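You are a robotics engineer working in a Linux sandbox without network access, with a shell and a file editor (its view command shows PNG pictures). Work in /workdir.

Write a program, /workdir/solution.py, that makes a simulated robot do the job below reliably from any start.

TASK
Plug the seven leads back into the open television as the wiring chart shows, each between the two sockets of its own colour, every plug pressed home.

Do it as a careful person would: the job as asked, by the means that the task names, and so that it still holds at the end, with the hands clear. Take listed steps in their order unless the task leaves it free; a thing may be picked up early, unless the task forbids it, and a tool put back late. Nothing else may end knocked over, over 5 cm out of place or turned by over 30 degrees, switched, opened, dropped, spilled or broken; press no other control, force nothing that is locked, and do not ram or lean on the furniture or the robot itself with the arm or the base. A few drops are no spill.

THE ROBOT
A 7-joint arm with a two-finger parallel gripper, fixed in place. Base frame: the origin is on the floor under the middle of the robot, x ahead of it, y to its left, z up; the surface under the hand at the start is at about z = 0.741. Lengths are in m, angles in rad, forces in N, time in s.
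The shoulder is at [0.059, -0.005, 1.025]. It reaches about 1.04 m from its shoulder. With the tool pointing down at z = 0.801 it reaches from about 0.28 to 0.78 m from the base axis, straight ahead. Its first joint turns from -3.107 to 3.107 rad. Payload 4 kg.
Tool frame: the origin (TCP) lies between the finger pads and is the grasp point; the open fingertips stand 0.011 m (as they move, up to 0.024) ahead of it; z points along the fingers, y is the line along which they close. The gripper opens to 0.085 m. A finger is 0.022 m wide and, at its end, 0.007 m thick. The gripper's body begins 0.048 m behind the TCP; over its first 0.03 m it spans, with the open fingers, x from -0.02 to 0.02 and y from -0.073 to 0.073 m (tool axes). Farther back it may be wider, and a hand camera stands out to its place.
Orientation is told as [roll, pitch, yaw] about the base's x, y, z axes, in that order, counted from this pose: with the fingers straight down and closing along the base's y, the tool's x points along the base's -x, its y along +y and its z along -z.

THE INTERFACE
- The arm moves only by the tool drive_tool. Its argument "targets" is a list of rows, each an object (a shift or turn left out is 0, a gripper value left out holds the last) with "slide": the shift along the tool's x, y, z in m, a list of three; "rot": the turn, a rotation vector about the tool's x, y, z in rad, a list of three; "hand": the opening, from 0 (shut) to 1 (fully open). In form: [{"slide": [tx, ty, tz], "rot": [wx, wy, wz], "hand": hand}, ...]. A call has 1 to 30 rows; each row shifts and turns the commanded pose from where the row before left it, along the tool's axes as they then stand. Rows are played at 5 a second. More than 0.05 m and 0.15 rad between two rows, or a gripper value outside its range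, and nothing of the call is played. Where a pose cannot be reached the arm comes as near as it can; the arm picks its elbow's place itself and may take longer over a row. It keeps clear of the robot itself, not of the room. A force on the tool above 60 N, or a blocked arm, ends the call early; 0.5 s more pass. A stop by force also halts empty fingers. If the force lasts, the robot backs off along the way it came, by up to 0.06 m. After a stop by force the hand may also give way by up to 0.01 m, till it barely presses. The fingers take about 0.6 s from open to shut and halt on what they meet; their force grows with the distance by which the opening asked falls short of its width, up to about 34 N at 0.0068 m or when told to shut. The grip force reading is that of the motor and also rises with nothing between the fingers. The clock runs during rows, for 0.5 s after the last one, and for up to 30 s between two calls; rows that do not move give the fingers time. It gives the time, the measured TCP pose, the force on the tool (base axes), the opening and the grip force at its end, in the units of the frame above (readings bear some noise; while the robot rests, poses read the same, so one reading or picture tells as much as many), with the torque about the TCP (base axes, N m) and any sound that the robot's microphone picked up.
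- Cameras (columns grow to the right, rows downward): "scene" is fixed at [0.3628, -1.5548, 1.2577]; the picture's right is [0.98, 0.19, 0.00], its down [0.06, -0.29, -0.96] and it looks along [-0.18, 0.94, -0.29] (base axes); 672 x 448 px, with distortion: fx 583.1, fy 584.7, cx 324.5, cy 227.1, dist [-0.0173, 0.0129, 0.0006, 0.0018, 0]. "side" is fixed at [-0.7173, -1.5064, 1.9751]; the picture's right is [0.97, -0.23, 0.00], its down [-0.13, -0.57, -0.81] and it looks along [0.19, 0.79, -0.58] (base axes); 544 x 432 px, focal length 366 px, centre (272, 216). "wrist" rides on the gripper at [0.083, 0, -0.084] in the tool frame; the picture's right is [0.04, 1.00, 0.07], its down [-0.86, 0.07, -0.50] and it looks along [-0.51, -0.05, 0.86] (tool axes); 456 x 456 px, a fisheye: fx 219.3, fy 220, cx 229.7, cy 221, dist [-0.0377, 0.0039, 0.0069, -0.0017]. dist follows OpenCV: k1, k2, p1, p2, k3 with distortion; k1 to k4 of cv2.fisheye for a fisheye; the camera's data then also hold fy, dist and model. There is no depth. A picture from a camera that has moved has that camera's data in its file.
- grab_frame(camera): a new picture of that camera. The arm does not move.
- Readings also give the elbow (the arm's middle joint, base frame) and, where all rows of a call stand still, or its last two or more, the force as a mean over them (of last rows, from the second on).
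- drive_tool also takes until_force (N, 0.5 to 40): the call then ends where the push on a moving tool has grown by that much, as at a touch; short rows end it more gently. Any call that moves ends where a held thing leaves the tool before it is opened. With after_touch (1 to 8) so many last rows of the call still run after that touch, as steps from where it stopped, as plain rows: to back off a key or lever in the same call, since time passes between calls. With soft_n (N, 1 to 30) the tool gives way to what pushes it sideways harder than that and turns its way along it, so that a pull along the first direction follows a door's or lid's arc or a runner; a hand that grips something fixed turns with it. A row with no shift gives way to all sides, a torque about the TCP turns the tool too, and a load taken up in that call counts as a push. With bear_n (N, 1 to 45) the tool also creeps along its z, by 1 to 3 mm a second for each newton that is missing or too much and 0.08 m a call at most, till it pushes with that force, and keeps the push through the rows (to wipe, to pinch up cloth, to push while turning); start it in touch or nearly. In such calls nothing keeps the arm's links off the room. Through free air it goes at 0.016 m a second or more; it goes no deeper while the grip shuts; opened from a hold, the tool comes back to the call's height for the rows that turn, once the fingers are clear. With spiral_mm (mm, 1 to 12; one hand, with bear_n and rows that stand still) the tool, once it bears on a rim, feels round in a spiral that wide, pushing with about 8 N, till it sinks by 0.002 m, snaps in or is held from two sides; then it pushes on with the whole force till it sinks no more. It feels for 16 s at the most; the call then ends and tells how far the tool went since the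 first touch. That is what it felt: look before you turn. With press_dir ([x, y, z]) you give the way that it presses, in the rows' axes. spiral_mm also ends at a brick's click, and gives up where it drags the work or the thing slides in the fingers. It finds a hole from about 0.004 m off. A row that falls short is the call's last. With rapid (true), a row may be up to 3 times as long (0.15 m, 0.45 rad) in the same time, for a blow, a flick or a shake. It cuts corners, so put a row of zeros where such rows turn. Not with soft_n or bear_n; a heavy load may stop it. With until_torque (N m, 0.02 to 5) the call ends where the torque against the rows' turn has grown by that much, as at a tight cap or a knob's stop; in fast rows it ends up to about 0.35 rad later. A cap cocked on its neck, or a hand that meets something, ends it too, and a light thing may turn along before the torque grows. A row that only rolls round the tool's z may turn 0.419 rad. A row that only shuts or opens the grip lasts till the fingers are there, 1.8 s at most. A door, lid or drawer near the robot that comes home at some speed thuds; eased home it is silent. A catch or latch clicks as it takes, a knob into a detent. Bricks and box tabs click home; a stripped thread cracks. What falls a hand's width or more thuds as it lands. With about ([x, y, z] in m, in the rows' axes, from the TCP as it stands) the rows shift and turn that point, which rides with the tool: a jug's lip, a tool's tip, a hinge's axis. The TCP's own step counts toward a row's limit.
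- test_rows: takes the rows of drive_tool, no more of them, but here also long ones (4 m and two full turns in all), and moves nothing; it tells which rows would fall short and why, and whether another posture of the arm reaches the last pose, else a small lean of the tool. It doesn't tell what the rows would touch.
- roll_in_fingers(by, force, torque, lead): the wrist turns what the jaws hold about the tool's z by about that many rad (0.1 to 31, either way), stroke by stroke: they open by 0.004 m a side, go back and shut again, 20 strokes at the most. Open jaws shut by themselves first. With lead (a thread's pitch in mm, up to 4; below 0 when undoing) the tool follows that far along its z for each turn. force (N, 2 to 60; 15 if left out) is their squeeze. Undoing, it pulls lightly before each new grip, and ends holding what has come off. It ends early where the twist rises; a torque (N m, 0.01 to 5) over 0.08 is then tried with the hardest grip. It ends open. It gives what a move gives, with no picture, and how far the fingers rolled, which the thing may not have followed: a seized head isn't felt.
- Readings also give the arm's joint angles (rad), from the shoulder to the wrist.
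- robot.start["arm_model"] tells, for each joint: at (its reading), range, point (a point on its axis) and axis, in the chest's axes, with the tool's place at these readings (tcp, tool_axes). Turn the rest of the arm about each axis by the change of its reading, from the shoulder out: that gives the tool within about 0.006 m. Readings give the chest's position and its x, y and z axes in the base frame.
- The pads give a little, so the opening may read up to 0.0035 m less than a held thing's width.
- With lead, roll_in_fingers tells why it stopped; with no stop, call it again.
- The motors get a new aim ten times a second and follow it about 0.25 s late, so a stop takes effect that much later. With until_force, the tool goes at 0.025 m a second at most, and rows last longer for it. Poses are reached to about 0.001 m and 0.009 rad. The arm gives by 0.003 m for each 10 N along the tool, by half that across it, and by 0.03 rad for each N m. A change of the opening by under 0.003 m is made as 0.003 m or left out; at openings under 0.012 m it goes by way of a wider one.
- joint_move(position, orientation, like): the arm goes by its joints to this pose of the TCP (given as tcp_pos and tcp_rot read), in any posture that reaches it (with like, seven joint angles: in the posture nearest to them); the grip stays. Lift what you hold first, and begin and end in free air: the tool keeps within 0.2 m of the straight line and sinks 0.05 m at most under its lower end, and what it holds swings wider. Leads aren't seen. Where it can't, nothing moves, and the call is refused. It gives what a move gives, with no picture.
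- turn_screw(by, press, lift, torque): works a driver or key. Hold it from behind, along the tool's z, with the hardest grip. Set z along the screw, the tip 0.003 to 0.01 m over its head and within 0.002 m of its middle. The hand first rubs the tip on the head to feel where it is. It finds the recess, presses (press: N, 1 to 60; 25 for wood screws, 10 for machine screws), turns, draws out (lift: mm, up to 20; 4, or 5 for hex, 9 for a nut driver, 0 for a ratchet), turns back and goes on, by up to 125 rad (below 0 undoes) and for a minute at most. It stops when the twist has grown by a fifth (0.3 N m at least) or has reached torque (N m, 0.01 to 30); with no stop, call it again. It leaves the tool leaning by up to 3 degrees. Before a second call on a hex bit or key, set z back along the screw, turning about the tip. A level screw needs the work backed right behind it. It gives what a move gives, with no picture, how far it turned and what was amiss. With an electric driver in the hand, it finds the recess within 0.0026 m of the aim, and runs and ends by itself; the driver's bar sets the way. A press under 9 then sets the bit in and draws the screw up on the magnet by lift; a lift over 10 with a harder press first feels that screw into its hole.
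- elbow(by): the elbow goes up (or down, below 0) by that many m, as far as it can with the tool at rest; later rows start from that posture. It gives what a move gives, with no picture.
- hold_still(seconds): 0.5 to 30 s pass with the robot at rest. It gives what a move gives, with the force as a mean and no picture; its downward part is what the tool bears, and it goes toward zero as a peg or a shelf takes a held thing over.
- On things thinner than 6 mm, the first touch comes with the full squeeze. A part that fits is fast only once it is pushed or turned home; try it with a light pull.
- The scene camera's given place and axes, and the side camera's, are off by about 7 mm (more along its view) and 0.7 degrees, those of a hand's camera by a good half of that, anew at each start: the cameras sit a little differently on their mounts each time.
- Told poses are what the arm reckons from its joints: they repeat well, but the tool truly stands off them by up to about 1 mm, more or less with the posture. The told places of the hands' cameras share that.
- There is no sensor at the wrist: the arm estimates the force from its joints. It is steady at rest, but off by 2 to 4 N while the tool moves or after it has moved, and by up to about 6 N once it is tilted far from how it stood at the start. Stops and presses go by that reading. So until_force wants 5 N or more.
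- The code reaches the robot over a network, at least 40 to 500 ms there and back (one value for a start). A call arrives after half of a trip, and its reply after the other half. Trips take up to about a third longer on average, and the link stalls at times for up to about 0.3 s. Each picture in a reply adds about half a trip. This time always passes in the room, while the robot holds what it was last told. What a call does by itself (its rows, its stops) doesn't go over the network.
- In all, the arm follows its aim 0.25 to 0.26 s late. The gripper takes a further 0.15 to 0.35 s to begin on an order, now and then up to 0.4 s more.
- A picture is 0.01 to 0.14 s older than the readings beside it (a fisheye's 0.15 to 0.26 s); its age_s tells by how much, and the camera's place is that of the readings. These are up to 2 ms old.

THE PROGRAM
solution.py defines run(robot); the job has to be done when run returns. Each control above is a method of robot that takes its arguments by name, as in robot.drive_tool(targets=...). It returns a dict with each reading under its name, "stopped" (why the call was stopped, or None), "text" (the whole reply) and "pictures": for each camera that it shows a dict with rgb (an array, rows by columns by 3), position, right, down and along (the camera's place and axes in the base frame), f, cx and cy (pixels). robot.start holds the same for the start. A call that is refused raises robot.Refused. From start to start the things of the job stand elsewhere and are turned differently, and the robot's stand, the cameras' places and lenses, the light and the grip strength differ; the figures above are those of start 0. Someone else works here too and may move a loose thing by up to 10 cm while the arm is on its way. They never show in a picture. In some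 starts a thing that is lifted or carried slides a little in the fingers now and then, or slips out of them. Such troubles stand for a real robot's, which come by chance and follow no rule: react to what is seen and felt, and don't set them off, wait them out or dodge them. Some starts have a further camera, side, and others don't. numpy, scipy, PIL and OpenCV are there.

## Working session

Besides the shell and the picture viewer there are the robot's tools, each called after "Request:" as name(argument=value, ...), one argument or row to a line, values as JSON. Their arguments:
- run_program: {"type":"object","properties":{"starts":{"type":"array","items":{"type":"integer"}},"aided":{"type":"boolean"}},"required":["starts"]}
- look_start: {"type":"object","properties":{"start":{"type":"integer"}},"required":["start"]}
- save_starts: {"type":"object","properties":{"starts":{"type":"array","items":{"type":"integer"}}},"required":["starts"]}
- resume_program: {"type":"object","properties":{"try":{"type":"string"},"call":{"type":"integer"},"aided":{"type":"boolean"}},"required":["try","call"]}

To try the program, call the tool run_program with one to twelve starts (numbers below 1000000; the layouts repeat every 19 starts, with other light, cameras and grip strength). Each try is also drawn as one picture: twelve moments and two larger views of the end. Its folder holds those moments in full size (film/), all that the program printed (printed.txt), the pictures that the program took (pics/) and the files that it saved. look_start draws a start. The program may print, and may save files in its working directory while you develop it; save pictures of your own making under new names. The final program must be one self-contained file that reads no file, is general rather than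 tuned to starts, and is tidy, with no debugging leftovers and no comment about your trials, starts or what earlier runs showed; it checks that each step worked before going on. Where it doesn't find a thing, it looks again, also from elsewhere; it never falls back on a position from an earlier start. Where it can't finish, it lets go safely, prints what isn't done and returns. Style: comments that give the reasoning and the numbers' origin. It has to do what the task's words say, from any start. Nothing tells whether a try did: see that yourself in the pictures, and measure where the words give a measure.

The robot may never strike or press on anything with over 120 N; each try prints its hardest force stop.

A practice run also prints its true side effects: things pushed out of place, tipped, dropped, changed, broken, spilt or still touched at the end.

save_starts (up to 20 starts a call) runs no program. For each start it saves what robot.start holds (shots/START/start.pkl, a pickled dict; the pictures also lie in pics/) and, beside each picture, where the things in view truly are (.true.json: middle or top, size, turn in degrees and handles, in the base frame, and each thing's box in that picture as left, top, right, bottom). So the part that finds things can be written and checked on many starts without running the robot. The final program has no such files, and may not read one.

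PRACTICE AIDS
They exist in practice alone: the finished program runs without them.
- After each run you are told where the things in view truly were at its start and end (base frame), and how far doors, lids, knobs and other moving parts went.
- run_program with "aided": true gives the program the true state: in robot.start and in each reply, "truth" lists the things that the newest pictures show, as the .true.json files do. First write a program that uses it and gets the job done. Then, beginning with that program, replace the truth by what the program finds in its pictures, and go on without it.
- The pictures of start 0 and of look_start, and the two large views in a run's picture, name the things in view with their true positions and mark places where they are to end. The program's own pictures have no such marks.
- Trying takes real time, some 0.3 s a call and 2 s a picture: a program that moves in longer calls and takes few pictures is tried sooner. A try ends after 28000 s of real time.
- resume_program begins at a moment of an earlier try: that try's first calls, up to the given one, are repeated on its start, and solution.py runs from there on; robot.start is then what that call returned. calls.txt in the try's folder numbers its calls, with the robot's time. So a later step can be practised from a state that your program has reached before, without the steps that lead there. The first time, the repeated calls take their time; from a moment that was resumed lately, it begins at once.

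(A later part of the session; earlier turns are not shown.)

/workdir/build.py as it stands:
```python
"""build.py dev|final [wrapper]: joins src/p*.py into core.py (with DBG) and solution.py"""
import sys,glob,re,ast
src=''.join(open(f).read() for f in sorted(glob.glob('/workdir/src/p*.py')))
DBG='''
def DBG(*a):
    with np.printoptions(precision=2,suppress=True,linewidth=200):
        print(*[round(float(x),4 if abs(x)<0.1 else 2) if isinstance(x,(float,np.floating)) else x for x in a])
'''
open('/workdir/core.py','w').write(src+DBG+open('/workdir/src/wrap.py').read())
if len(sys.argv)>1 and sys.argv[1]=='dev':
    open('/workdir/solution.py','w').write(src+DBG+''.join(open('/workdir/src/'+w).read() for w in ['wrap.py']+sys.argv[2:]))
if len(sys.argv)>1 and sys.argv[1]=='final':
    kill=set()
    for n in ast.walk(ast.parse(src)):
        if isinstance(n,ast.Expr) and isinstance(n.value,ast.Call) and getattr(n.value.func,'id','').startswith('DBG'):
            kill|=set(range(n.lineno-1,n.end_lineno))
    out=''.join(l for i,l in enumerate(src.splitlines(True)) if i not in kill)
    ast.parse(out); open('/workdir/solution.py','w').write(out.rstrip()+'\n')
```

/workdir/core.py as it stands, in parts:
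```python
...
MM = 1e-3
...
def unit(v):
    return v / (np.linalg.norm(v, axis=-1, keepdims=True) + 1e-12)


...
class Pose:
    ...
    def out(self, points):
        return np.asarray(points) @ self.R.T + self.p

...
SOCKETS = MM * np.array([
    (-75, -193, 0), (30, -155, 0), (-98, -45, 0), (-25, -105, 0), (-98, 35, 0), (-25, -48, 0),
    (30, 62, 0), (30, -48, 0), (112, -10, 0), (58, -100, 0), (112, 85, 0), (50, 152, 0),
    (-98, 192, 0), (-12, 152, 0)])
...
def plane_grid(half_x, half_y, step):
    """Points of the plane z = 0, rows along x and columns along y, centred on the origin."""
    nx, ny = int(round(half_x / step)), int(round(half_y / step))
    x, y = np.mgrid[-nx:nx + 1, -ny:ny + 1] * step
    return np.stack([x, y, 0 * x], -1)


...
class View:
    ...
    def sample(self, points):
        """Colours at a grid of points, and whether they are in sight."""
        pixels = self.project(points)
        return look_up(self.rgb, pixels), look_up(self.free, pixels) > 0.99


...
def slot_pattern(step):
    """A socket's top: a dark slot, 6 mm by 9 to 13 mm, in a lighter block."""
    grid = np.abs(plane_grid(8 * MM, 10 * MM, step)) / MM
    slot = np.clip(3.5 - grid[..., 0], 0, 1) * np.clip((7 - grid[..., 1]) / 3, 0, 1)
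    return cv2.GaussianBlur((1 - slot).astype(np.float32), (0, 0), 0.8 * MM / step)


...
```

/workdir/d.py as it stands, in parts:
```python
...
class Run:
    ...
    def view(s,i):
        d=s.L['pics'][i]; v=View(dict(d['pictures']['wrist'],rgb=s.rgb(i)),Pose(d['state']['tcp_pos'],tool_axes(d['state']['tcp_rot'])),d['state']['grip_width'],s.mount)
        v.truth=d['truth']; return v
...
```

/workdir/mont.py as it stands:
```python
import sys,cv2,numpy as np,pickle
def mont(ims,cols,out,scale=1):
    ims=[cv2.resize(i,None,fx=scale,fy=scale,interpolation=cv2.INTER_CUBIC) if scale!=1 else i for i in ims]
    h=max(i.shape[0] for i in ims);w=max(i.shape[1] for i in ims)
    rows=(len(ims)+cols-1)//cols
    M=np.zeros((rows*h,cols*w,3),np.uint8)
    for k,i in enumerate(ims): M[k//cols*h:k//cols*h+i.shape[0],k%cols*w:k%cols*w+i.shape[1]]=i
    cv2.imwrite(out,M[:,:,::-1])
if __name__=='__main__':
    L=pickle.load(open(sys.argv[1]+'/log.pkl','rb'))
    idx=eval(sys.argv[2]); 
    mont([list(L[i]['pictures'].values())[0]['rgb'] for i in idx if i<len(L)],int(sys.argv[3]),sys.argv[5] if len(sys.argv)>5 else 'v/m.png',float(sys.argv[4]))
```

```bash
cd /workdir && cat src/p1_model.py src/p4_arm.py; diff src_v3/p3_plugs.py src/p3_plugs.py | head -60
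```

```text
import collections
import contextlib
import copy
import functools
import itertools

import cv2
import numpy as np
from scipy.linalg import block_diag
from scipy.optimize import least_squares, linear_sum_assignment
from scipy.spatial.transform import Rotation

MM = 1e-3
UP = np.array([0.0, 0.0, 1.0])


# ---------------------------------------------------------------------------
# Poses
# ---------------------------------------------------------------------------

def unit(v):
    return v / (np.linalg.norm(v, axis=-1, keepdims=True) + 1e-12)


def turn(rotvec):
    return Rotation.from_rotvec(rotvec).as_matrix()


def rotvec(R):
    return Rotation.from_matrix(R).as_rotvec()


def shortest_turn(a, b):
    """The turn that takes the unit vector a to b."""
    return turn(unit(np.cross(a, b)) * np.arccos(np.clip(np.dot(a, b), -1, 1)))


def heading(angle):
    return np.array([np.cos(angle), np.sin(angle), 0.0])


def azimuth(v):
    return np.arctan2(v[1], v[0])


def wrap(angle):
    return (angle + np.pi) % (2 * np.pi) - np.pi


class Pose:
    """A rigid frame: origin p, and its axes as the columns of R."""

    def __init__(self, p, R):
        self.p, self.R = np.array(p, float), np.array(R, float)

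    def out(self, points):
        return np.asarray(points) @ self.R.T + self.p

    def into(self, points):
        return (np.asarray(points) - self.p) @ self.R

    def __mul__(self, other):
        return Pose(self.out(other.p), self.R @ other.R)

    def inverse(self):
        return Pose(-self.p @ self.R, self.R.T)

    def shifted(self, by):
        return Pose(self.p + by, self.R)

    def nudged(self, x):
        """Shifted by x[:3] and turned by x[3:], both in its own axes."""
        return self * Pose(x[:3], turn(x[3:6]))

    def gap(self, other):
        """Distance and angle to another pose."""
        return np.linalg.norm(self.p - other.p), np.linalg.norm(rotvec(self.R.T @ other.R))

    def toward(self, other, share):
        return Pose(self.p + share * (other.p - self.p),
                    self.R @ turn(share * rotvec(self.R.T @ other.R)))


# The interface counts roll, pitch and yaw from this tool orientation.
TOOL_AT_ZERO = np.diag([-1.0, 1.0, -1.0])


def tool_axes(rpy):
    return Rotation.from_euler('xyz', rpy).as_matrix() @ TOOL_AT_ZERO


def tool_rpy(R):
    return Rotation.from_matrix(R @ TOOL_AT_ZERO).as_euler('xyz')


# ---------------------------------------------------------------------------
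# Shapes of the things, triangulated from wrist pictures. Where they stand is
# found anew in every run.
# ---------------------------------------------------------------------------

# Television frame: origin in the middle, level with the socket tops, x toward the chart,
# y to the left. Every socket's slot runs along y.
BENCH_Z = -40.5 * MM
SOCKETS = MM * np.array([
    (-75, -193, 0), (30, -155, 0), (-98, -45, 0), (-25, -105, 0), (-98, 35, 0), (-25, -48, 0),
    (30, 62, 0), (30, -48, 0), (112, -10, 0), (58, -100, 0), (112, 85, 0), (50, 152, 0),
    (-98, 192, 0), (-12, 152, 0)])
SOCKET_HALF, TV_HALF = MM * np.array([(10.5, 12.0), (135, 218)])

# Rough colours: they only name the sockets, whose true shades then tell the leads apart.
COLOURS = {
    'white': (200, 200, 200), 'yellow': (200, 170, 40), 'green': (35, 110, 50),
    'red': (165, 35, 35), 'blue': (30, 65, 150), 'pink': (205, 130, 165), 'brown': (95, 60, 35)}

# The television's other parts as boxes: x from, x to, y from, y to, top (mm), rough colour.
DARK, STEEL, BOARD, ORANGE = (45, 45, 50), (170, 175, 185), (45, 105, 60), (175, 110, 55)
TV_PARTS = [
    (-135, 135, -218, 218, -15, DARK), (-127, 127, -211, 211, -15, STEEL),      # case, back plate
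    (-47, 82, -175, -26, -11, BOARD), (-43, 77, 40, 175, -11, ORANGE),          # main, power board
    (97, 127, -139, 60, -11, BOARD), (-120, -50, -209, -179, -11, BOARD),       # panel, key board
    (-117, -78, -154, -72, -2, DARK), (-117, -78, 64, 146, -2, DARK),           # speakers
    (-39, -20, -165, -140, -2, STEEL), (1, 25, -115, -88, -3, DARK),            # tuner, heat sink
    (-34, -11, 97, 119, 2, DARK), (9, 34, 93, 121, 3, DARK),                    # coil, transformer
    (54, 68, 93, 120, 2, STEEL), (-28, -18, 48, 73, 1, STEEL),                  # sink, capacitors
    (63, 73, -143, -133, 1, STEEL), (63, 73, -55, -45, 1, STEEL)]               # capacitors

# The chart leans back at 60 degrees and shows the television at 0.905 of its size, the
# drawing's middle 0.139 m up the slope. Chart frame: x up the slope from the lower edge.
CHART_SLOPE = np.radians(60)
CHART_HEIGHT, CHART_HALF_WIDTH = 0.31, 0.22
CHART_SCALE, CHART_MIDDLE = 0.905, 0.139

# Plug frame: origin in the middle of the body, x toward the metal tip, y across its width,
# z across its thickness. The tip is 8 or 12 mm wide; a black boot leads into the cord.
BODY_HALF = MM * np.array([10.0, 9.0, 6.0])
TIP_LENGTH, BOOT_LENGTH = 8 * MM, 4 * MM
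CORD_LENGTH, CORD_RADIUS = 0.22, 2 * MM


def fingertip(opening):
    """How far the fingertips stand ahead of the TCP: they swing on 57 mm links."""
    return -0.032 + np.sqrt(0.0571 ** 2 - (opening / 2 - 0.0049) ** 2)


def hand_boxes(opening):
    """The hand as boxes (low corner, high corner) in the tool frame, the two pads first."""
    g, tip = opening / 2, fingertip(opening)
    finger = [((-0.011, g, tip - 0.038), (0.011, g + 0.0075, tip)),                  # pad
              ((-0.0135, g + 0.002, tip - 0.05), (0.0135, g + 0.018, tip - 0.02)),   # its carrier
              ((-0.0195, g, tip - 0.068), (0.0195, g + 0.033, tip - 0.039)),         # finger joints
              ((-0.0195, 0.006, -0.09), (0.0195, max(0.063, g + 0.033), tip - 0.066))]  # links
    boxes = []
    for low, high in finger:
        boxes += [(low, high), ((low[0], -high[1], low[2]), (high[0], -low[1], high[2]))]
    return np.array(boxes + [
        ((-0.03, -0.04, -0.08), (0.03, 0.04, -0.063)),           # palm
        ((-0.04, -0.043, -0.16), (0.04, 0.043, -0.08)),          # body
        ((-0.056, -0.02, -0.113), (-0.03, 0.02, -0.08)),         # box on the back
        ((0.03, -0.02, -0.116), (0.1, 0.02, -0.08)),             # camera and bracket
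        ((0.03, -0.045, -0.16), (0.084, 0.045, -0.131))])        # module on the wrist


def box_surface(low, high, step):
    """Points at most a step apart all over a box."""
    ticks = [np.linspace(a, b, int(np.ceil((b - a) / step)) + 1) for a, b in zip(low, high)]
    points = np.stack(np.meshgrid(*ticks, indexing='ij'), -1).reshape(-1, 3)
    return points[(np.isclose(points, low) | np.isclose(points, high)).any(1)]


def plane_grid(half_x, half_y, step):
    """Points of the plane z = 0, rows along x and columns along y, centred on the origin."""
    nx, ny = int(round(half_x / step)), int(round(half_y / step))
    x, y = np.mgrid[-nx:nx + 1, -ny:ny + 1] * step
    return np.stack([x, y, 0 * x], -1)


def tv_boxes():
    """All of the television as boxes (low corner, high corner) in its own frame."""
    boxes = [((x0 * MM, y0 * MM, BENCH_Z), (x1 * MM, y1 * MM, top * MM))
             for x0, x1, y0, y1, top, _ in TV_PARTS]
    boxes += [((*(s[:2] - SOCKET_HALF), BENCH_Z), (*(s[:2] + SOCKET_HALF), 0)) for s in SOCKETS]
    return np.array(boxes)


TV_BOXES = tv_boxes()


def tilted(tv):
    """Whether the television leans by more than the arm's reckoning errs: it lies on a cord."""
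    return np.hypot(*tv.R[2, :2]) > 0.0045


def ground_height(points, tv):
    """Height of the bench or the television under points, all in the television's frame."""
    slope = tv.R[2, :2] * tilted(tv)
    height = BENCH_Z - points[..., :2] @ slope - np.abs(slope) @ TV_HALF
    for low, high in TV_BOXES:
        over = ((points[..., :2] >= low[:2]) & (points[..., :2] <= high[:2])).all(-1)
        height = np.where(over, np.maximum(height, high[2]), height)
    return height


# ---------------------------------------------------------------------------
# The arm
# ---------------------------------------------------------------------------

# Every joint mid-range: the hand points down from well above the bench, its camera ahead.
NEUTRAL = [0.0, 0.1, 0.0, 1.6, 0.0, 1.3, 0.0]


class Setback(Exception):
    """A step did not work out."""


def in_steps(path, shift, angle):
    """The poses after the first along a path, at most a shift and an angle apart."""
    steps = []
    for a, b in zip(path, path[1:]):
        distance, turned = a.gap(b)
        n = int(np.ceil(max(distance / shift, turned / angle, 1e-6)))
        steps += [a.toward(b, (i + 1) / n) for i in range(n)]
    return steps


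def as_rows(poses):
    steps = [a.inverse() * b for a, b in zip(poses, poses[1:])]
    return [{'slide': step.p.tolist(), 'rot': rotvec(step.R).tolist()} for step in steps]


class Kinematics:
    """The told arm model, worked for many postures at once."""

    def __init__(self, start):
        model = start['arm_model']
        chest = Pose(start['chest position'], np.array(start['chest axes']).T)
        self.at = np.array(model['at'])
        self.low, self.high = np.array(model['range']).T
        self.points = chest.out(model['point'])
        self.axes = unit(np.array(model['axis']) @ chest.R.T)
        self.tool = Pose(start['tcp_pos'], tool_axes(start['tcp_rot']))
        self.skew = np.cross(np.eye(3), self.axes[:, None])

    def forward(self, q):
        """Tool place and axes, and a point on each joint's axis with its direction."""
        angle = (q - self.at)[..., None, None]
        spins = np.eye(3) + np.sin(angle) * self.skew + (1 - np.cos(angle)) * (self.skew @ self.skew)
        R, point = np.tile(np.eye(3), (len(q), 1, 1)), np.tile(self.points[0], (len(q), 1))
        points, axes = [], []
        for j, link in enumerate(np.diff(np.vstack([self.points, self.tool.p]), axis=0)):
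            points.append(point)
            axes.append(R @ self.axes[j])
            R = R @ spins[:, j]
            point = point + R @ link
        return point, R @ self.tool.R, np.stack(points, 1), np.stack(axes, 1)

    def step(self, q, pose):
        """One least-motion step toward a pose; also how far off it was before (m)."""
        p, R, points, axes = self.forward(q)
        lever = 0.3         # the hand's length, to weigh turns against shifts
        error = np.hstack([pose.p - p, lever * rotvec(pose.R @ R.transpose(0, 2, 1))])
        J = np.concatenate([np.cross(axes, p[:, None] - points), lever * axes], -1)
        dq = (J @ np.linalg.solve(J.transpose(0, 2, 1) @ J + 1e-5 * np.eye(6), error[..., None]))
        dq = dq[..., 0] / np.maximum(np.abs(dq).max(1) / 0.5, 1)
        return q + dq, np.linalg.norm(error, axis=1)

    def postures(self, pose):
        """A spread of postures that reach a pose."""
        q = np.random.default_rng(0).uniform(self.low, self.high, (60, 7)) * 0.8
        q[:, 0], q[:, 1] = azimuth(pose.p) + 0.5 * q[:, 0], 0.6 * np.abs(q[:, 1])
        for _ in range(25):
            q, off = self.step(q, pose)
            q = np.clip(q, self.low + 0.05, self.high - 0.05)
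        return q[off < MM]

    def margins(self, q, path, room):
        """For each starting posture, the least room (rad) that is left along a path.

        The arm follows rows by least joint motion, so where it ends up can be foreseen, except
        close to a straight wrist. Below 0 the path fails. 1 cm off an obstacle counts 0.1 rad.
        """
        margin = np.full(len(q), 0.5)
        for pose in in_steps(path, 0.03, 0.1):
            if not (margin > -0.05).any():
                break
            before, (q, _) = q, self.step(q, pose)
            points = self.forward(q)[2]
            margin = np.min([margin, (q - self.low).min(1), (self.high - q).min(1),
                             0.5 - np.abs(q - before).max(1), 0.1 + 0.5 * np.abs(q[:, 5]),
                             q[:, 3] - 0.25, 10 * room.arm_clearance(points, pose)], 0)
        return margin


class Arm:
    """Moves the robot and keeps its last readings."""

    def __init__(self, robot):
        self.robot, self.state = robot, robot.start
        self.kinematics = Kinematics(robot.start)
        self.mount = np.zeros(6)    # how far the wrist camera sits off its told place
        self.sounds = ''            # what has been heard lately

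    @property
    def pose(self):
        return Pose(self.state['tcp_pos'], tool_axes(self.state['tcp_rot']))

    @property
    def joints(self):
        return np.array(self.state['joint angles'])

    @property
    def opening(self):
        return self.state['grip_width']

    @property
    def force(self):
        return np.array(self.state['ft_force'])

    def drive(self, rows, **options):
        """Plays rows; False if something stopped them."""
        self.state = self.robot.drive_tool(targets=rows, **options)
        self.sounds += str(self.state.get('heard') or '')
        return not self.state['stopped']

    def follow(self, path, pace=1.0, guard=None):
        """Goes through poses in straight lines; False if stopped, as by 'guard' newtons more."""
        steps = in_steps([self.pose] + path, 0.045 * pace, 0.14 * pace)
        rows = as_rows([self.pose] + steps)
        options = {'until_force': guard} if guard else {}
        if not all(self.drive(rows[i:i + 30], **options) for i in range(0, len(rows), 30)):
            return False
        # A row out of reach falls short without a word.
        distance, angle = self.pose.gap(path[-1])
        return distance < 0.015 and angle < 0.06

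    def grip(self, opening):
        self.drive([{'hand': min(opening / 0.085, 1.0)}, {}])

    def look(self):
        # A fisheye picture is up to 0.26 s old, so the hand has to stand that long first.
        self.drive([{}])
        picture = self.robot.grab_frame(camera='wrist')['pictures']['wrist']
        return View(picture, self.pose, self.opening, self.mount)

    def margin_from_here(self, path, room):
        return self.kinematics.margins(self.joints[None], [self.pose] + path, room)[0]

    def postures_for(self, path, room):
        """(margin, posture) for starting a path from above: roomy and near ones first."""
        above = room.above(path[0])
        q = self.kinematics.postures(above)
        if not len(q):
            return []
        margins = self.kinematics.margins(q, [above] + path, room)
        merit = np.minimum(margins, 0.35) * (1 - 0.08 * np.abs(q - self.joints).max(1))
        return [(margins[k], q[k]) for k in np.argsort(-merit) if margins[k] > 0]

    def move_joints(self, pose, posture):
        """Goes by the joints to a pose, in a posture like the given one; False if refused."""
        try:
            self.state = self.robot.joint_move(
                position=pose.p.tolist(), orientation=tool_rpy(pose.R).tolist(), like=list(posture))
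        except self.robot.Refused:
            DBG('   refused', posture)
            return False
        return True

    def change_posture(self, posture, room):
        """Goes by the joints to a posture, unless the hand would swing into the chart."""
        p, R = self.kinematics.forward(np.linspace(self.joints, posture, 12))[:2]
        swing = list(map(Pose, p, R))
        return room.passable(swing) and self.move_joints(swing[-1], posture)

    def get_ready(self, path, room):
        """Takes the empty hand to a path's start, in a posture that can follow all of it."""
        def direct():
            way = room.way(self.pose, path[0])
            clear = room.passable([self.pose] + way)
            return self.margin_from_here(way + path, room) if clear else -1, way

        margin, way = direct()
        if margin < 0.15:
            better = [q for m, q in self.postures_for(path, room) if m > 1.3 * margin]
            DBG('   posture', margin, len(better))
            if better:
                self.rise(room)
                if not any(self.change_posture(q, room) for q in better[:6]):
                    self.change_posture(NEUTRAL, room)
                    self.change_posture(better[0], room)
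                margin, way = direct()
        # The arm has a joint to spare, with which it gets round a limit that it only grazes.
        return margin > -0.05 and self.follow(way)

    def rise(self, room):
        """Goes up to travelling height, or as far as the joints allow."""
        for share, top in itertools.product((1, 0.6, 0.3), (room.above, room.raised)):
            up = self.pose.toward(top(self.pose), share)
            if self.margin_from_here([up], room) > 0 and room.passable([self.pose, up]):
                return self.follow([up])
        return False


474c474,479
<     misfit, pose = refit(view, closeup, paint, [guess], guess.R, spreads)
---
>     guesses = [guess]
>     if held.R[0, 0] < 0:
>         # From the cord's side a plug's length does not show, but how deep it is gripped does.
>         spreads[[0, 3 - closing]] = spreads[[3 - closing, 0]]
>         guesses += [guess.shifted(depth * guess.R[:, 3 - closing]) for depth in (-3 * MM, 3 * MM)]
>     _, pose = refit(view, closeup, paint, guesses, guess.R, spreads)
476a482,567
> 
> # ---------------------------------------------------------------------------
> # Following cords
> # ---------------------------------------------------------------------------
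> 
> # A cord is kept as points this far apart.
> LINK = 0.01
> 
> 
> def cord_evidence(views, paint, a, b):
>     """How much the links from a to b look like a lead's cord, from 0 to 1.
> 
>     A cord has the paint along its middle and something else to both sides, in every view.
>     """
>     total, weights = 0.2, 0.6       # where no view tells, a little evidence is granted
>     for view in views:
>         first, last = view.project(a), view.project(b)
>         ray = b - view.camera.p
>         reach = 4.5 * MM * view.focal[0] / np.linalg.norm(ray, axis=1, keepdims=True)
>         across = unit(last - first)[:, ::-1] * (1, -1) * reach
>         on = np.stack([first + share * (last - first) for share in (0.4, 0.9)])
>         middle, left, right = (look_up(view.rgb, on + side * across) for side in (0, 1, -1))
>         # Blur mixes a thin cord with its ground, so its colour is also tried unmixed.
>         unmixed = np.clip(2 * middle - (left + right) / 2, 0, 255)
>         painted = paint.any_face[paint.index(np.stack([middle, unmixed, left, right]))]
>         like = painted[:2].max(0) * (1 - 0.5 * painted[2:].mean(0)) * np.minimum(
>             contrast(2 * (middle - left)), contrast(2 * (middle - right)))
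>         # A link that points at the camera shows nothing of itself.
>         weight = look_up(view.free, on)[1] * (1 - (unit(ray) * unit(b - a)).sum(1) ** 2)
>         total, weights = total + weight * np.sqrt(like).mean(0), weights + weight
>     return (total / weights) ** 2
> 
> 
> def trace_cord(views, paint, air_under, plug, other=None):
>     """A lead's cord from one plug on, to the other if that is known: (points, their evidence).
> 
>     Many courses are grown side by side, link by link, and the likeliest kept. So the trace gets
>     across stretches where the cord is hidden or lies on its own colour.
>     """
>     random, kept, tries = np.random.default_rng(0), 400, 16
>     boot = (-BODY_HALF[0] - BOOT_LENGTH, 0, 0)
>     views = sorted(views, key=lambda view: np.linalg.norm(view.camera.p - plug.out((-0.1, 0, 0))))[:7]
>     courses = plug.out([[np.add(boot, (LINK, 0, 0)), boot]])
>     scores, evidence = np.zeros(1), np.ones((1, 1))
>     for left in np.arange(CORD_LENGTH - LINK, -MM, -LINK):
>         parent = np.arange(kept * tries) % len(courses)
>         end = courses[parent, -1]
>         ahead = unit(end - courses[parent, -2])
>         way = unit(ahead + random.normal(size=end.shape) * random.choice((0.1, 0.2, 0.4, 0.8), (len(end), 1)))
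>         point = end + LINK * way
```

```bash
cd /workdir && sed -n 1,150p src/p2_scene.py; cat d.py; cat src/wrap.py
```

```text
# ---------------------------------------------------------------------------
# Pictures, the television and the chart
# ---------------------------------------------------------------------------

class View:
    """One picture of the wrist's fisheye camera, with the hand's pose when it was taken."""

    def __init__(self, picture, tool, opening, mount):
        self.rgb = np.asarray(picture['rgb'], np.float32)
        self.focal = np.array([picture['f'], picture.get('fy', picture['f'])])
        self.centre = np.array([picture['cx'], picture['cy']])
        self.dist = picture['dist']
        u, _, vt = np.linalg.svd(np.array([picture[k] for k in ('right', 'down', 'along')]).T)
        self.told = Pose(picture['position'], u @ vt)
        self.tool, self.opening = tool, opening
        self.camera = self.told.nudged(mount)
        self.free = self._free_pixels()
        self.striking = unlike(self.rgb, cv2.medianBlur(np.uint8(self.rgb), 61))

    def project(self, points):
        q = self.camera.into(points)
        r = np.hypot(q[..., 0], q[..., 1]) + 1e-12
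        t = np.minimum(np.arctan2(r, q[..., 2]), 1.5)
        k, t2 = self.dist, t * t
        bent = t * (1 + t2 * (k[0] + t2 * (k[1] + t2 * (k[2] + t2 * k[3]))))
        return q[..., :2] * (bent / r)[..., None] * self.focal + self.centre

    def _free_pixels(self):
        """1 where the picture shows the room: inside the lens's circle and beside the hand."""
        free = np.zeros(self.rgb.shape[:2], np.uint8)
        rim = self.project(self.camera.out((np.tan(1.11), 0, 1)))       # the lens sees 130 degrees
        cv2.circle(free, self.centre.astype(int), int(rim[0] - self.centre[0]), 1, -1)
        for low, high in hand_boxes(self.opening)[:9]:
            self._blank(free, self.tool.out(box_surface(low, high, 0.02)))
        return free.astype(np.float32)

    def _blank(self, mask, points):
        pixels = np.round(self.project(points)).astype(np.int32)
        cv2.fillConvexPoly(mask, cv2.convexHull(pixels), 0)

    def blank_chart(self, chart):
        """Leaves out the chart and its stand, tile by tile since the lens bends it."""
        tile = np.array([CHART_HEIGHT / 4, CHART_HALF_WIDTH / 3, 0])
        for corner in itertools.product(range(4), range(-3, 3), [0]):
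            face = chart.out(box_surface(corner * tile, corner * tile + tile, 1))
            self._blank(self.free, np.vstack([face, face * (1, 1, 0) + chart.p * UP]))

    def sample(self, points):
        """Colours at a grid of points, and whether they are in sight."""
        pixels = self.project(points)
        return look_up(self.rgb, pixels), look_up(self.free, pixels) > 0.99


def look_up(image, pixels):
    return cv2.remap(image, pixels.astype(np.float32), None, cv2.INTER_LINEAR)


def tint(rgb):
    """Two colour ratios, which shade leaves alone, and the brightness, all as logarithms.

    The 12 grey levels added keep the grain of dark pixels from looking like colour.
    """
    r, g, b = np.moveaxis(np.log(np.asarray(rgb, np.float32) + 12), -1, 0)
    return np.stack([(r - g) * 0.707, (r + g - 2 * b) * 0.408, (r + g + b) / 3], -1)


def pattern_of(rgb):
    """A picture made ready for matching: tints, the brightness played down as steel glares."""
    return tint(cv2.GaussianBlur(np.float32(rgb), (0, 0), 1)) * np.float32([1, 1, 0.3])


def tv_drawing(step, parts):
    """Parts of the television as seen from above, rows along x and columns along y."""
    grid = plane_grid(0.135, 0.218, step) / MM
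    rgb = np.full(grid.shape, STEEL, np.float32)
    for x0, x1, y0, y1, _, colour in parts:
        rgb[((grid[..., :2] >= (x0, y0)) & (grid[..., :2] <= (x1, y1))).all(-1)] = colour
    return rgb


def plane_picture(views, points):
    """The views merged on a plane, the nearest counting most; grey where none sees it."""
    total, weights = 0.15, 0.001
    for view in views:
        rgb, seen = view.sample(points)
        weight = (seen / np.linalg.norm(points - view.camera.p, axis=-1) ** 6)[..., None]
        total, weights = total + rgb * weight, weights + weight
    return pattern_of(total / weights)


def best_match(picture, pattern):
    """Best correlation of a pattern, and its offset in pixels from the picture's middle."""
    scores = cv2.matchTemplate(picture, pattern, cv2.TM_CCOEFF_NORMED)
    peak = np.unravel_index(scores.argmax(), scores.shape)
    return scores.max(), np.array(peak) - (np.array(scores.shape) - 1) / 2


def find_tv(views, height):
    """The television's pose to about a centimetre, anywhere in reach, or None."""
    step, middle = 5 * MM, np.array([0.5, 0.0, height])
    picture = plane_picture(views, middle - 0.012 * UP + plane_grid(0.7, 0.7, step))
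    drawing, size, found = pattern_of(tv_drawing(step, TV_PARTS)), len(picture), []
    for degrees in range(-60, 61, 2):
        spin = cv2.getRotationMatrix2D((size // 2, size // 2), -degrees, 1)
        turned = cv2.warpAffine(picture, spin, (size, size), borderMode=cv2.BORDER_REFLECT)
        score, offset = best_match(turned[20:-20, 20:-20], drawing)
        R = turn(np.radians(degrees) * UP)
        found.append((score, Pose(middle + R[:, :2] @ offset * step, R)))
    # The chart shows the same shapes, but only the real thing has slots.
    for score, tv in sorted(found, key=lambda f: -f[0])[:20]:
        DBG('tv score', score, sum(len(sight_slots(view, tv, 18 * MM)) for view in views))
        if sum(sorted(len(sight_slots(view, tv, 18 * MM)) for view in views)[-2:]) >= 7:
            return tv
    return None


def find_chart(views, tv, wiring):
    """The pose of the chart that shows this wiring, or None. The hand has to stay off it."""
    step, found = 5 * MM, []
    drawing = 0.5 * tv_drawing(step / CHART_SCALE, TV_PARTS[2:8]) + 70     # printed in pastel
    middle = (np.array(drawing.shape[:2]) - 1) / 2
    for name, (pair, _) in wiring.items():
        ends = np.round(middle + SOCKETS[pair, :2] * CHART_SCALE / step).astype(int)[:, ::-1]
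        cv2.line(drawing, ends[0], ends[1], COLOURS[name])
        for end in ends:
            cv2.rectangle(drawing, end - (2, 1), end + (2, 1), COLOURS[name], -1)
    drawing = pattern_of(drawing)
    strip = plane_grid(len(drawing) // 2 * step, 0.4, step) + (CHART_MIDDLE, 0, 0)

    def try_plane(back, yaw):
        chart = tv * Pose((back, 0, BENCH_Z), turn(yaw * UP) @ turn((0, -CHART_SLOPE, 0)))
        score, offset = best_match(plane_picture(views, chart.out(strip)), drawing)
        found.append((score, back, yaw, chart.shifted(chart.R[:, 1] * offset[1] * step)))

    for back, yaw in itertools.product(np.arange(0.14, 0.36, 0.015), np.arange(-0.4, 0.41, 0.1)):
        try_plane(back, yaw)
    _, back, yaw, _ = max(found, key=lambda f: f[0])
    for i, j in itertools.product(range(-2, 3), repeat=2):
        try_plane(back + 0.004 * i, yaw + 0.025 * j)
    score, back, yaw, chart = max(found, key=lambda f: f[0])
    DBG('chart score', score, back, yaw, tv.into(chart.p))
    return chart if score > 0.35 else None


def slot_pattern(step):
    """A socket's top: a dark slot, 6 mm by 9 to 13 mm, in a lighter block."""
    grid = np.abs(plane_grid(8 * MM, 10 * MM, step)) / MM
    slot = np.clip(3.5 - grid[..., 0], 0, 1) * np.clip((7 - grid[..., 1]) / 3, 0, 1)
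    return cv2.GaussianBlur((1 - slot).astype(np.float32), (0, 0), 0.8 * MM / step)

from core import *
import pickle,sys,time,os
from mont import mont
np.set_printoptions(precision=4,suppress=True,linewidth=200)
def loadv(run,m=np.zeros(6)):
    L=pickle.load(open(run+'/log.pkl','rb')); vs=[]
    for d in L:
        if 'wrist' not in d['pictures']: vs.append(None); continue
        v=View(d['pictures']['wrist'],Pose(d['state']['tcp_pos'],tool_axes(d['state']['tcp_rot'])),d['state']['grip_width'],m); v.truth=d.get('truth'); vs.append(v)
    return vs
def u8(a): return np.clip(a,0,255).astype(np.uint8).copy()
def overlay(v,pose,paint,half=55,sc=1.5,place=None):
    c=CloseUp(v,pose.p if place is None else place,paint); im=cv2.resize(u8(c.sharp[100-half:100+half,100-half:100+half,:3]),None,fx=sc,fy=sc,interpolation=cv2.INTER_CUBIC)
    for mid,h in ((0,BODY_HALF),(TIP_MIDDLE,paint.tip_half)):
        q=(c.project(pose.p[None],pose.R[None],mid+CORNERS*h)[0]-(100-half)+0.5)*sc-0.5
        eye=pose.into(c.eye)-mid; vis=((eye[FACE_AXES]*FACE_SIDES-h[FACE_AXES])>0).any(1)
        for (i,j),w in zip(EDGES,vis):
            if w: cv2.line(im,(q[i]*16).astype(int),(q[j]*16).astype(int),(255,0,255),1,cv2.LINE_AA,4)
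    return im
def ypr(P):
    a=Rotation.from_matrix(P.R).as_euler('ZYX',degrees=True); a[2]=(a[2]+45)%180-45; return np.round(a,1)
def scene(s):
    p,R,m,cp,cR,col=pickle.load(open('v/scenes.pkl','rb'))[s]; vs=loadv(f'runs/007_start{s}',m); tv=Pose(p,R)
    for v in vs: v.blank_chart(Pose(cp,cR))
    b=bench_tint(vs,tv); P={n:Paint(n,{k:c[1] for k,c in col.items()},b) for n in COLOURS}
    return tv,m,Pose(cp,cR),col,P,vs
import glob
def unp(x):
    if isinstance(x,(tuple,list)) and len(x)==3 and isinstance(x[0],str) and x[0]=='Pose': return Pose(x[1],x[2])
    if isinstance(x,(list,tuple)): return [unp(y) for y in x]
    if isinstance(x,dict): return {k:unp(v) for k,v in x.items()}
    return x
class Run:
    def __init__(s,name):
        s.name=name; s.dir='runs/'+name; s.L=pickle.load(open(s.dir+'/log.pkl','rb')); s.ev=[unp(e) for e in s.L['events']]
        s.files=sorted(glob.glob(s.dir+'/pics/*_wrist.png'),key=lambda f:int(os.path.basename(f).split('_')[0]))[1:]
        e=s.ev[0]; s.tv,s.chart,s.mount,s.wiring,s.bench=e['tv'],e['chart'],e['mount'],e['wiring'],e['bench']; s.P={}
    def paint(s,n):
        if n not in s.P: s.P[n]=Paint(n,{k:c[1] for k,c in s.wiring.items()},s.bench)
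        return s.P[n]
    def rgb(s,i): return cv2.imread(s.files[i])[...,::-1]
    def view(s,i):
        d=s.L['pics'][i]; v=View(dict(d['pictures']['wrist'],rgb=s.rgb(i)),Pose(d['state']['tcp_pos'],tool_axes(d['state']['tcp_rot'])),d['state']['grip_width'],s.mount)
        v.truth=d['truth']; return v
    def truth(s,i,name,pose):
        T=[t for t in s.L['pics'][i]['truth'] or [] if t['name']==name+' plug']
        return min(T,key=lambda t:np.linalg.norm(t['centre']-pose.p)) if T else None
    def events(s,tag): return [e for e in s.ev if e['tag']==tag]
def lab(im,t):
    im=u8(im); cv2.putText(im,t,(2,12),cv2.FONT_HERSHEY_SIMPLEX,0.45,(255,255,255),1,cv2.LINE_AA); return im
class FakeRobot:
    Refused=Exception
    def __init__(s,start): s.start=start
def job_at(r,pic):
    """Job state as of a picture number, from the events."""
    job=Job(FakeRobot(r.L['start'])); job.arm.mount=r.mount; sc=job.scout; sc.room=Room(r.tv,r.chart)
    job.arm.state=dict(r.L['start'],**r.L['pics'][pic]['state'])
    sc.leads=[Lead(n,list(p),None) for n,(p,_) in r.wiring.items()]; L={l.name:l for l in sc.leads}
    for e in r.ev:
        if e['pic']>pic: break
        if e['tag']=='press': sock=int(np.linalg.norm(sc.room.tv.out(SOCKETS)-e['home'].p,axis=1).argmin())
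        if e['tag']=='pushed' and e['snapped']:
            l=[l for l in sc.leads if sock in l.sockets][0]; l.seated=list(set(l.seated+[sock])); l.loose=[]
        if e['tag']=='inspect': L[e['name']].seated=list(e['seated']); L[e['name']].loose=list(e['found'])
        if e['tag']=='state':
            sc.room=Room(e['tv'],r.chart)
            for n,(se,lo,mi) in e['leads'].items(): L[n].seated,L[n].loose,L[n].misses=list(se),list(lo),mi
    return job,L
def why(job,lead):
    room=job.room; P=Planner(job.arm,room,job.scout.leads,lead); firm,rough=[],[]
    for plug in lead.loose:
        room.furnish(P.leads,lead,[plug]); firm+=grasps(plug,room); rough+=hauls(plug,room)
        print(' plug',plug.p,(room.tv.into(plug.p)*1e3).round(),DBGypr(room.tv.inverse()*plug))
    room.furnish(P.leads,lead,lead.loose)
    f=lambda G:[(round(float(g.cost),1),round(g.width*1e3),round(np.degrees(np.arctan2(g.held.R[0,0],g.held.R[2,0])))) for g in G]
    print(' firm',f(firm),'rough',f(rough))
    c=collections.defaultdict(list)
    for p in P.to_sockets(firm):
        path=path_of(p); key=(f([p.grasp])[0][2],tuple((-path[-2].R[:,2]@room.tv.R)[:2].round(1).tolist()),int(p.socket))
        if room.hand_clearance(path[-2],p.grasp.width+0.01)[1]<0.003: w='end'
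        elif not room.passable(path): w='chart'
        elif not job.arm.postures_for(path[:2],room): w='reachG'
        elif not job.arm.postures_for(path[-2:-1],room): w='reachS'
        else:
            m=max([-1]+[m for m,_ in job.arm.postures_for(path,room)]); w=f'{p.cost:.0f}+{2*room.brushing(path):.1f}/{m:.2f}'
        if w not in c[key]: c[key].append(w)
    for k,v in c.items(): print('   ',*k,*v)

import pickle, time, traceback
_LOG = {'pics': [], 'events': [], 'calls': []}
_LAST = {}
def _plain(x):
    if isinstance(x, Pose): return ('Pose', x.p, x.R)
    if isinstance(x, (list, tuple)): return [_plain(y) for y in x]
    if isinstance(x, dict): return {k: _plain(v) for k, v in x.items()}
    return x
def DBGS(tag, **k):
    _LOG['events'].append(dict(tag=tag, pic=len(_LOG['pics']) - 1, call=len(_LOG['calls']), **_plain(k)))
def DBGN():
    return f"pic {len(_LOG['pics'])} call {len(_LOG['calls'])} real {time.time() - _LAST['t0']:.0f} cpu {time.process_time():.0f}"
def DBGypr(P):
    a = Rotation.from_matrix(P.R).as_euler('ZYX', degrees=True); a[2] = (a[2] + 45) % 180 - 45
    return np.round(a).astype(int)
def DBGP(p, tv):
    if p is None: return print('   plan none')
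    g = p.grasp; k = p.route.keywords; end = p.home * g.held.inverse()
    DBG('   plan', p.cost, 'plug', (tv.into(g.plug.p)[:2] * 1e3).round().astype(int), 'GROUND' if p.socket is None else 'socket', (tv.into(p.home.p)[:2] * 1e3).round().astype(int), 'w', round(g.width * 1e3), 'slant', round(np.degrees(np.arctan2(g.held.R[0, 0], g.held.R[2, 0]))), 'g', g.cost, 'lean', (-end.R[:, 2] @ tv.R)[:2].round(1), 'lying', p.lying and (tv.into(p.lying.p)[:2] * 1e3).round().astype(int), 'yaw', k['yaw'], 'orbit', k.get('orbit'))
    DBGS('plan', plug=g.plug, tool=g.tool, held=g.held, home=p.home, socket=p.socket, lying=p.lying, width=g.width)
def DBGT(name, pose):
    T = [t for t in _LAST.get('truth') or [] if t['name'] == name + ' plug']
    if not T: return ''
    c = pose.out((0.004, 0, 0)); t = min(T, key=lambda t: np.linalg.norm(t['centre'] - c))
    return f"TRUE-est {np.round((t['centre'] - c) @ pose.R * 1e3, 1)} tilt {t.get('tilt')}"
class _Spy:
    def __init__(s, r):
        s.r = r; s.start = r.start; s.Refused = r.Refused; s.state = r.start
    def __getattr__(s, n):
        def f(**k):
            _LOG['calls'].append([n, {a: (len(b) if a == 'targets' else b) for a, b in k.items()}])
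            out = getattr(s.r, n)(**k)
            if 'tcp_pos' in out: s.state = out
            _LOG['calls'][-1].append({a: b for a, b in out.items() if a not in ('pictures', 'truth', 'text', 'chest axes', 'chest position')})
            if n == 'grab_frame':
                _LAST['truth'] = out.get('truth')
                _LOG['pics'].append(dict(pictures={c: {a: b for a, b in p.items() if a != 'rgb'} for c, p in out['pictures'].items()}, call=len(_LOG['calls']), truth=out.get('truth'), state={a: s.state[a] for a in ('tcp_pos', 'tcp_rot', 'grip_width', 'joint angles', 'time_s')}))
            return out
        return f
_run = run
def run(robot):
    _LAST['t0'] = time.time()
    _LOG['start'] = {k: v for k, v in robot.start.items() if k != 'pictures'}
    try:
        _run(_Spy(robot))
    except Exception:
        print(traceback.format_exc())
    print('END', DBGN())
    pickle.dump(_LOG, open('log.pkl', 'wb'))
    print(' ' * 2500 + '.')
```

```bash
cd /workdir && sed -n 150,261p src/p2_scene.py; grep -H "^slots" runs/012_start*/printed.txt | cut -c1-200
```

```text
def sight_slots(view, tv, reach):
    """(socket number, pixel) for the slots seen within reach of where they are expected."""
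    step = 0.5 * MM
    pattern = slot_pattern(step)
    patch = plane_grid(8 * MM + reach, 10 * MM + reach, step)
    maps = {}
    for k, socket in enumerate(SOCKETS):
        rgb, seen = view.sample(tv.out(socket + patch))
        ray = view.camera.p - tv.out(socket)
        if seen.all() and np.linalg.norm(ray) < 0.45 and unit(ray)[2] > 0.55:
            maps[k] = cv2.matchTemplate(rgb.max(-1), pattern, cv2.TM_CCOEFF_NORMED)
    if not maps:
        return []
    # All slots of one picture are off by nearly the same, which rules out look-alikes.
    shared = sum(cv2.GaussianBlur(np.maximum(m, 0) ** 2, (0, 0), 2) for m in maps.values())
    rows, cols = np.indices(shared.shape)
    row, col = np.unravel_index(shared.argmax(), shared.shape)
    near = np.hypot(rows - row, cols - col) * step < 4 * MM
    sightings = []
    for k, m in maps.items():
        i, j = np.unravel_index((m * near).argmax(), m.shape)
        if m[i, j] < 0.55 or min(i, j) == 0 or max(i, j) == len(m) - 1:
            continue
        peak = np.array([i + vertex(*m[i - 1:i + 2, j]), j + vertex(*m[i, j - 1:j + 2])])
        offset = np.append((peak - (len(m) - 1) / 2) * step, 0)
        sightings.append((k, view.project(tv.out(SOCKETS[k] + offset))))
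    return sightings


def vertex(before, at, after):
    """Where the parabola through three samples peaks, counted from the middle one."""
    return np.clip(0.5 * (after - before) / np.maximum(2 * at - before - after, 1e-6), -1, 1)


def calibrate(views, tv):
    """Fits the television's pose and the camera's offset on its mount to the slots seen.

    The told camera is several millimetres off, a slot forgives half of one. Views with the
    wrist turned different ways tell the two unknowns apart. Returns (tv, mount), or None.
    """
    def place(x):
        for view in views:
            view.camera = view.told.nudged(x[:6])
        return tv.nudged(x[6:])

    def misfit(x):
        slots = place(x).out(SOCKETS)
        errors = [view.project(slots[[k for k, _ in seen]]) - [pixel for _, pixel in seen]
                  for view, seen in zip(views, sightings) if seen]
        return np.append(np.concatenate(errors), 10 * x[:6])

    x = np.zeros(12)
    for reach, tolerance in ((18 * MM, 1.5), (8 * MM, 0.5), (3 * MM, 0.25)):
        fitted = place(x)
        sightings = [sight_slots(view, fitted, reach) for view in views]
        if sum(len(seen) >= 3 for seen in sightings) < 4:
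            return None
        fit = least_squares(misfit, x, loss='cauchy', f_scale=tolerance, x_scale=MM)
        x = fit.x
        DBG('cal', [len(s) for s in sightings], np.median(np.abs(fit.fun)), x * 1e3)
    return (place(x), x[:6]) if np.median(np.abs(fit.fun)) < 0.4 else None


def socket_colours(views, tv):
    """Names the sockets by their colour: {name: (its two socket numbers, their tint)}."""
    top = MM * np.array([[(x, y, 0) for x in (-7, 7.5) for y in range(-8, 9, 2)]])
    tints = []
    for socket in SOCKETS:
        samples = [view.sample(tv.out(socket + top)) for view in views]
        seen = np.array([np.median(tint(rgb[0]), 0) for rgb, free in samples if free.all()])
        # Glare only ever adds light, so the darker half of the views shows the paint itself.
        tints.append(np.median(seen[seen[:, 2] <= np.median(seen[:, 2])], 0))
    tints = np.array(tints)
    wanted = np.repeat(tint(list(COLOURS.values())), 2, axis=0)
    _, order = linear_sum_assignment((((wanted[:, None] - tints) * (1, 1, 0.4)) ** 2).sum(-1))
    return {name: (list(pair), tints[pair].mean(0))
            for name, pair in zip(COLOURS, order.reshape(-1, 2))}


def bench_tint(views, tv):
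    """The bench's colour, from the strips beside the television."""
    strips = np.hstack([plane_grid(0.1, 0.06, 0.01) + (0, y, BENCH_Z) for y in (-0.32, 0.32)])
    samples = [view.sample(tv.out(strips)) for view in views]
    return np.median(tint(np.vstack([rgb[seen] for rgb, seen in samples])), 0)


def tv_shift(before, tv_before, now, tv):
    """How the television has moved, in its own frame, between two like views; or None."""
    grid = plane_grid(0.25, 0.33, MM) + (0, 0, -0.011)
    on_tv = np.uint8((np.abs(grid[..., :2]) < (0.13, 0.21)).all(-1))
    sift, features = cv2.SIFT_create(), []
    for view, frame, mask in ((before, tv_before, on_tv), (now, tv, 1)):
        rgb, seen = view.sample(frame.out(grid))
        features.append(sift.detectAndCompute(np.uint8(rgb.mean(-1)), np.uint8(seen * mask)))
    (old, old_marks), (new, new_marks) = features
    if min(len(old), len(new)) < 10:
        return None
    pairs = np.float32([(old[a.queryIdx].pt, new[a.trainIdx].pt)
                        for a, b in cv2.BFMatcher().knnMatch(old_marks, new_marks, 2)
                        if a.distance < 0.7 * b.distance])
    if len(pairs) < 10:
        return None
    places = np.float32(pairs[..., ::-1] + grid[0, 0, :2] / MM)
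    move, agree = cv2.estimateAffinePartial2D(places[:, 0].copy(), places[:, 1].copy(),
                                              ransacReprojThreshold=1.5)
    if move is None or agree.sum() < 10:
        return None
    return Pose((*(move[:, 2] * MM), 0), turn(np.arctan2(move[1, 0], move[0, 0]) * UP))


runs/012_start10/printed.txt:slots {6: 2}
runs/012_start11/printed.txt:slots {0: 1, 6: 1, 8: 1, 11: 1, 12: 1, 9: 1, 13: 1}
runs/012_start19/printed.txt:slots {12: 2, 13: 1, 0: 1, 3: 2, 7: 2, 8: 2, 9: 2, 1: 2, 11: 2, 6: 1}
runs/012_start20/printed.txt:slots {9: 1, 6: 1}
runs/012_start21/printed.txt:slots {3: 1, 4: 4, 8: 2, 1: 1}
runs/012_start21/printed.txt:slots {3: 1, 4: 4, 7: 1, 10: 1, 1: 1}
runs/012_start21/printed.txt:slots {4: 4, 3: 2, 8: 1, 9: 1, 11: 1}
runs/012_start22/printed.txt:slots {2: 5, 8: 1, 13: 5, 12: 3, 0: 1, 9: 1}
runs/012_start22/printed.txt:slots {2: 5, 13: 5, 3: 1, 12: 3, 1: 1}
runs/012_start22/printed.txt:slots {2: 5, 13: 5, 12: 3, 0: 1, 1: 1}
runs/012_start23/printed.txt:slots {13: 4, 6: 2, 10: 2, 7: 1, 8: 1, 12: 2, 0: 1, 1: 3, 2: 1, 3: 1, 5: 2, 11: 1, 4: 1, 9: 1}
runs/012_start23/printed.txt:slots {12: 2, 13: 4, 7: 1, 3: 1, 5: 2, 6: 2, 1: 2, 2: 1, 4: 1, 8: 1, 9: 1}
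runs/012_start23/printed.txt:slots {0: 1, 12: 4, 13: 5, 6: 1, 10: 3, 9: 3, 2: 1, 3: 1, 5: 1, 7: 2, 1: 2, 11: 1, 4: 1, 8: 1}
runs/012_start24/printed.txt:slots {10: 1, 0: 1, 1: 2, 8: 1, 9: 1, 12: 1}
runs/012_start25/printed.txt:slots {3: 7, 12: 2, 5: 1, 0: 1, 1: 1, 8: 1, 13: 1, 9: 1}
runs/012_start25/printed.txt:slots {3: 7, 0: 1, 1: 1, 8: 1, 9: 3, 12: 1, 13: 1}
runs/012_start25/printed.txt:slots {3: 7, 4: 1, 5: 1, 8: 1, 1: 1, 9: 2, 12: 1, 13: 1}
runs/012_start26/printed.txt:slots {0: 1, 2: 5, 13: 2, 1: 2, 7: 1, 3: 1}
runs/012_start26/printed.txt:slots {2: 5, 10: 1, 13: 2, 1: 2, 5: 1, 7: 1, 3: 1, 8: 1}
runs/012_start26/printed.txt:slots {2: 5, 11: 1, 13: 2, 1: 2, 7: 1}
runs/012_start8/printed.txt:slots {0: 4, 8: 2, 1: 1, 11: 1, 12: 1, 9: 1}
runs/012_start8/printed.txt:slots {0: 4, 10: 1, 8: 1, 12: 1, 13: 1, 9: 1}
runs/012_start8/printed.txt:slots {3: 1, 1: 2, 9: 2, 12: 1}
runs/012_start9/printed.txt:slots {0: 4, 1: 6, 2: 5, 3: 7, 9: 5, 10: 6, 11: 7, 13: 6, 6: 2, 8: 2, 7: 1, 12: 1}
runs/012_start9/printed.txt:slots {2: 5, 3: 7, 9: 6, 6: 1, 13: 1, 7: 2, 10: 1, 12: 1}
runs/012_start9/printed.txt:slots {2: 5, 3: 7, 12: 2, 6: 2, 11: 1, 0: 1, 1: 1, 7: 1, 10: 1}
runs/012_start9/printed.txt:slots {6: 1, 11: 1, 3: 2, 8: 2, 7: 1, 9: 2, 10: 1, 12: 1}
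```

```bash
cd /workdir && export OMP_NUM_THREADS=1 OPENBLAS_NUM_THREADS=1 && cat > t37.py <<'E'
from d import *
E,F=[],[]
step=0.5*MM; pattern=slot_pattern(step)
for s in (8,9,10,11,19,20,21,22,23,24,25,26):
    r=Run(f'012_start{s}'); filled=set(); tv=r.tv
    for e in r.ev:
        if e['tag']=='state': tv=e['tv']
        if e['tag']=='press': sock=int(np.linalg.norm(tv.out(SOCKETS)-e['home'].p,axis=1).argmin())
        if e['tag']=='pushed' and e['snapped']: filled.add(sock)
        if e['tag']=='check' and s!=9 or e['tag']=='scene':
            vs=[r.view(i) for i in range(e['pic']-e.get('n',7)+1,e['pic']+1)]
            for k in range(14):
                c=[];dk=[]
                for v in vs:
                    rgb,seen=v.sample(tv.out(SOCKETS[k]+plane_grid(9.5*MM,11.5*MM,step)))
                    ray=v.camera.p-tv.out(SOCKETS[k])
                    if seen.all() and np.linalg.norm(ray)<0.45 and unit(ray)[2]>0.55:
                        c.append(cv2.matchTemplate(rgb.max(-1),pattern,cv2.TM_CCOEFF_NORMED).max())
                c=sorted(c)[::-1]
                (F if k in filled else E).append((s,k,len(c),np.median(c),np.mean(c),np.mean(c[:3]),e['tag']=='scene'))
E=np.array(E);F=np.array(F)
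for j in (3,4,5):
    print(j,'empty',np.sort(E[:,j])[:8],'filled',np.sort(F[:,j])[-8:])
print(E[np.argsort(E[:,3])[:6]]);print(F[np.argsort(F[:,3])[-6:]])
E
python3 build.py; python3 t37.py
```

```text
3 empty [-0.1246  0.2779  0.35    0.4264  0.5259  0.7614  0.8042  0.8181] filled [0.5702 0.5706 0.5751 0.5783 0.593  0.5951 0.6031 0.6383]
4 empty [0.0012 0.2331 0.2376 0.2707 0.2913 0.4007 0.4041 0.407 ] filled [0.5506 0.5668 0.5699 0.5728 0.5932 0.5981 0.6142 0.6387]
5 empty [0.1916 0.5448 0.5491 0.7348 0.8156 0.855  0.8561 0.8602] filled [0.6442 0.6448 0.6459 0.6462 0.6626 0.6658 0.6669 0.6744]
[[21.      4.      7.     -0.1246  0.0012  0.1916  0.    ]
 [24.     12.      5.      0.2779  0.2331  0.7348  1.    ]
 [ 9.     12.      4.      0.35    0.2913  0.5491  1.    ]
 [26.     12.      4.      0.4264  0.2376  0.5448  1.    ]
 [11.     12.      5.      0.5259  0.2707  0.8156  1.    ]
 [20.     12.      5.      0.7614  0.6892  0.8733  1.    ]]
[[25.      8.      7.      0.5751  0.5506  0.6308  0.    ]
 [ 8.      8.      7.      0.5783  0.5699  0.6166  0.    ]
 [26.      8.      5.      0.593   0.5981  0.6233  0.    ]
 [19.      8.      7.      0.5951  0.5932  0.6459  0.    ]
 [26.      8.      5.      0.6031  0.6142  0.6427  0.    ]
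 [19.     12.      4.      0.6383  0.6387  0.6442  0.    ]]
```

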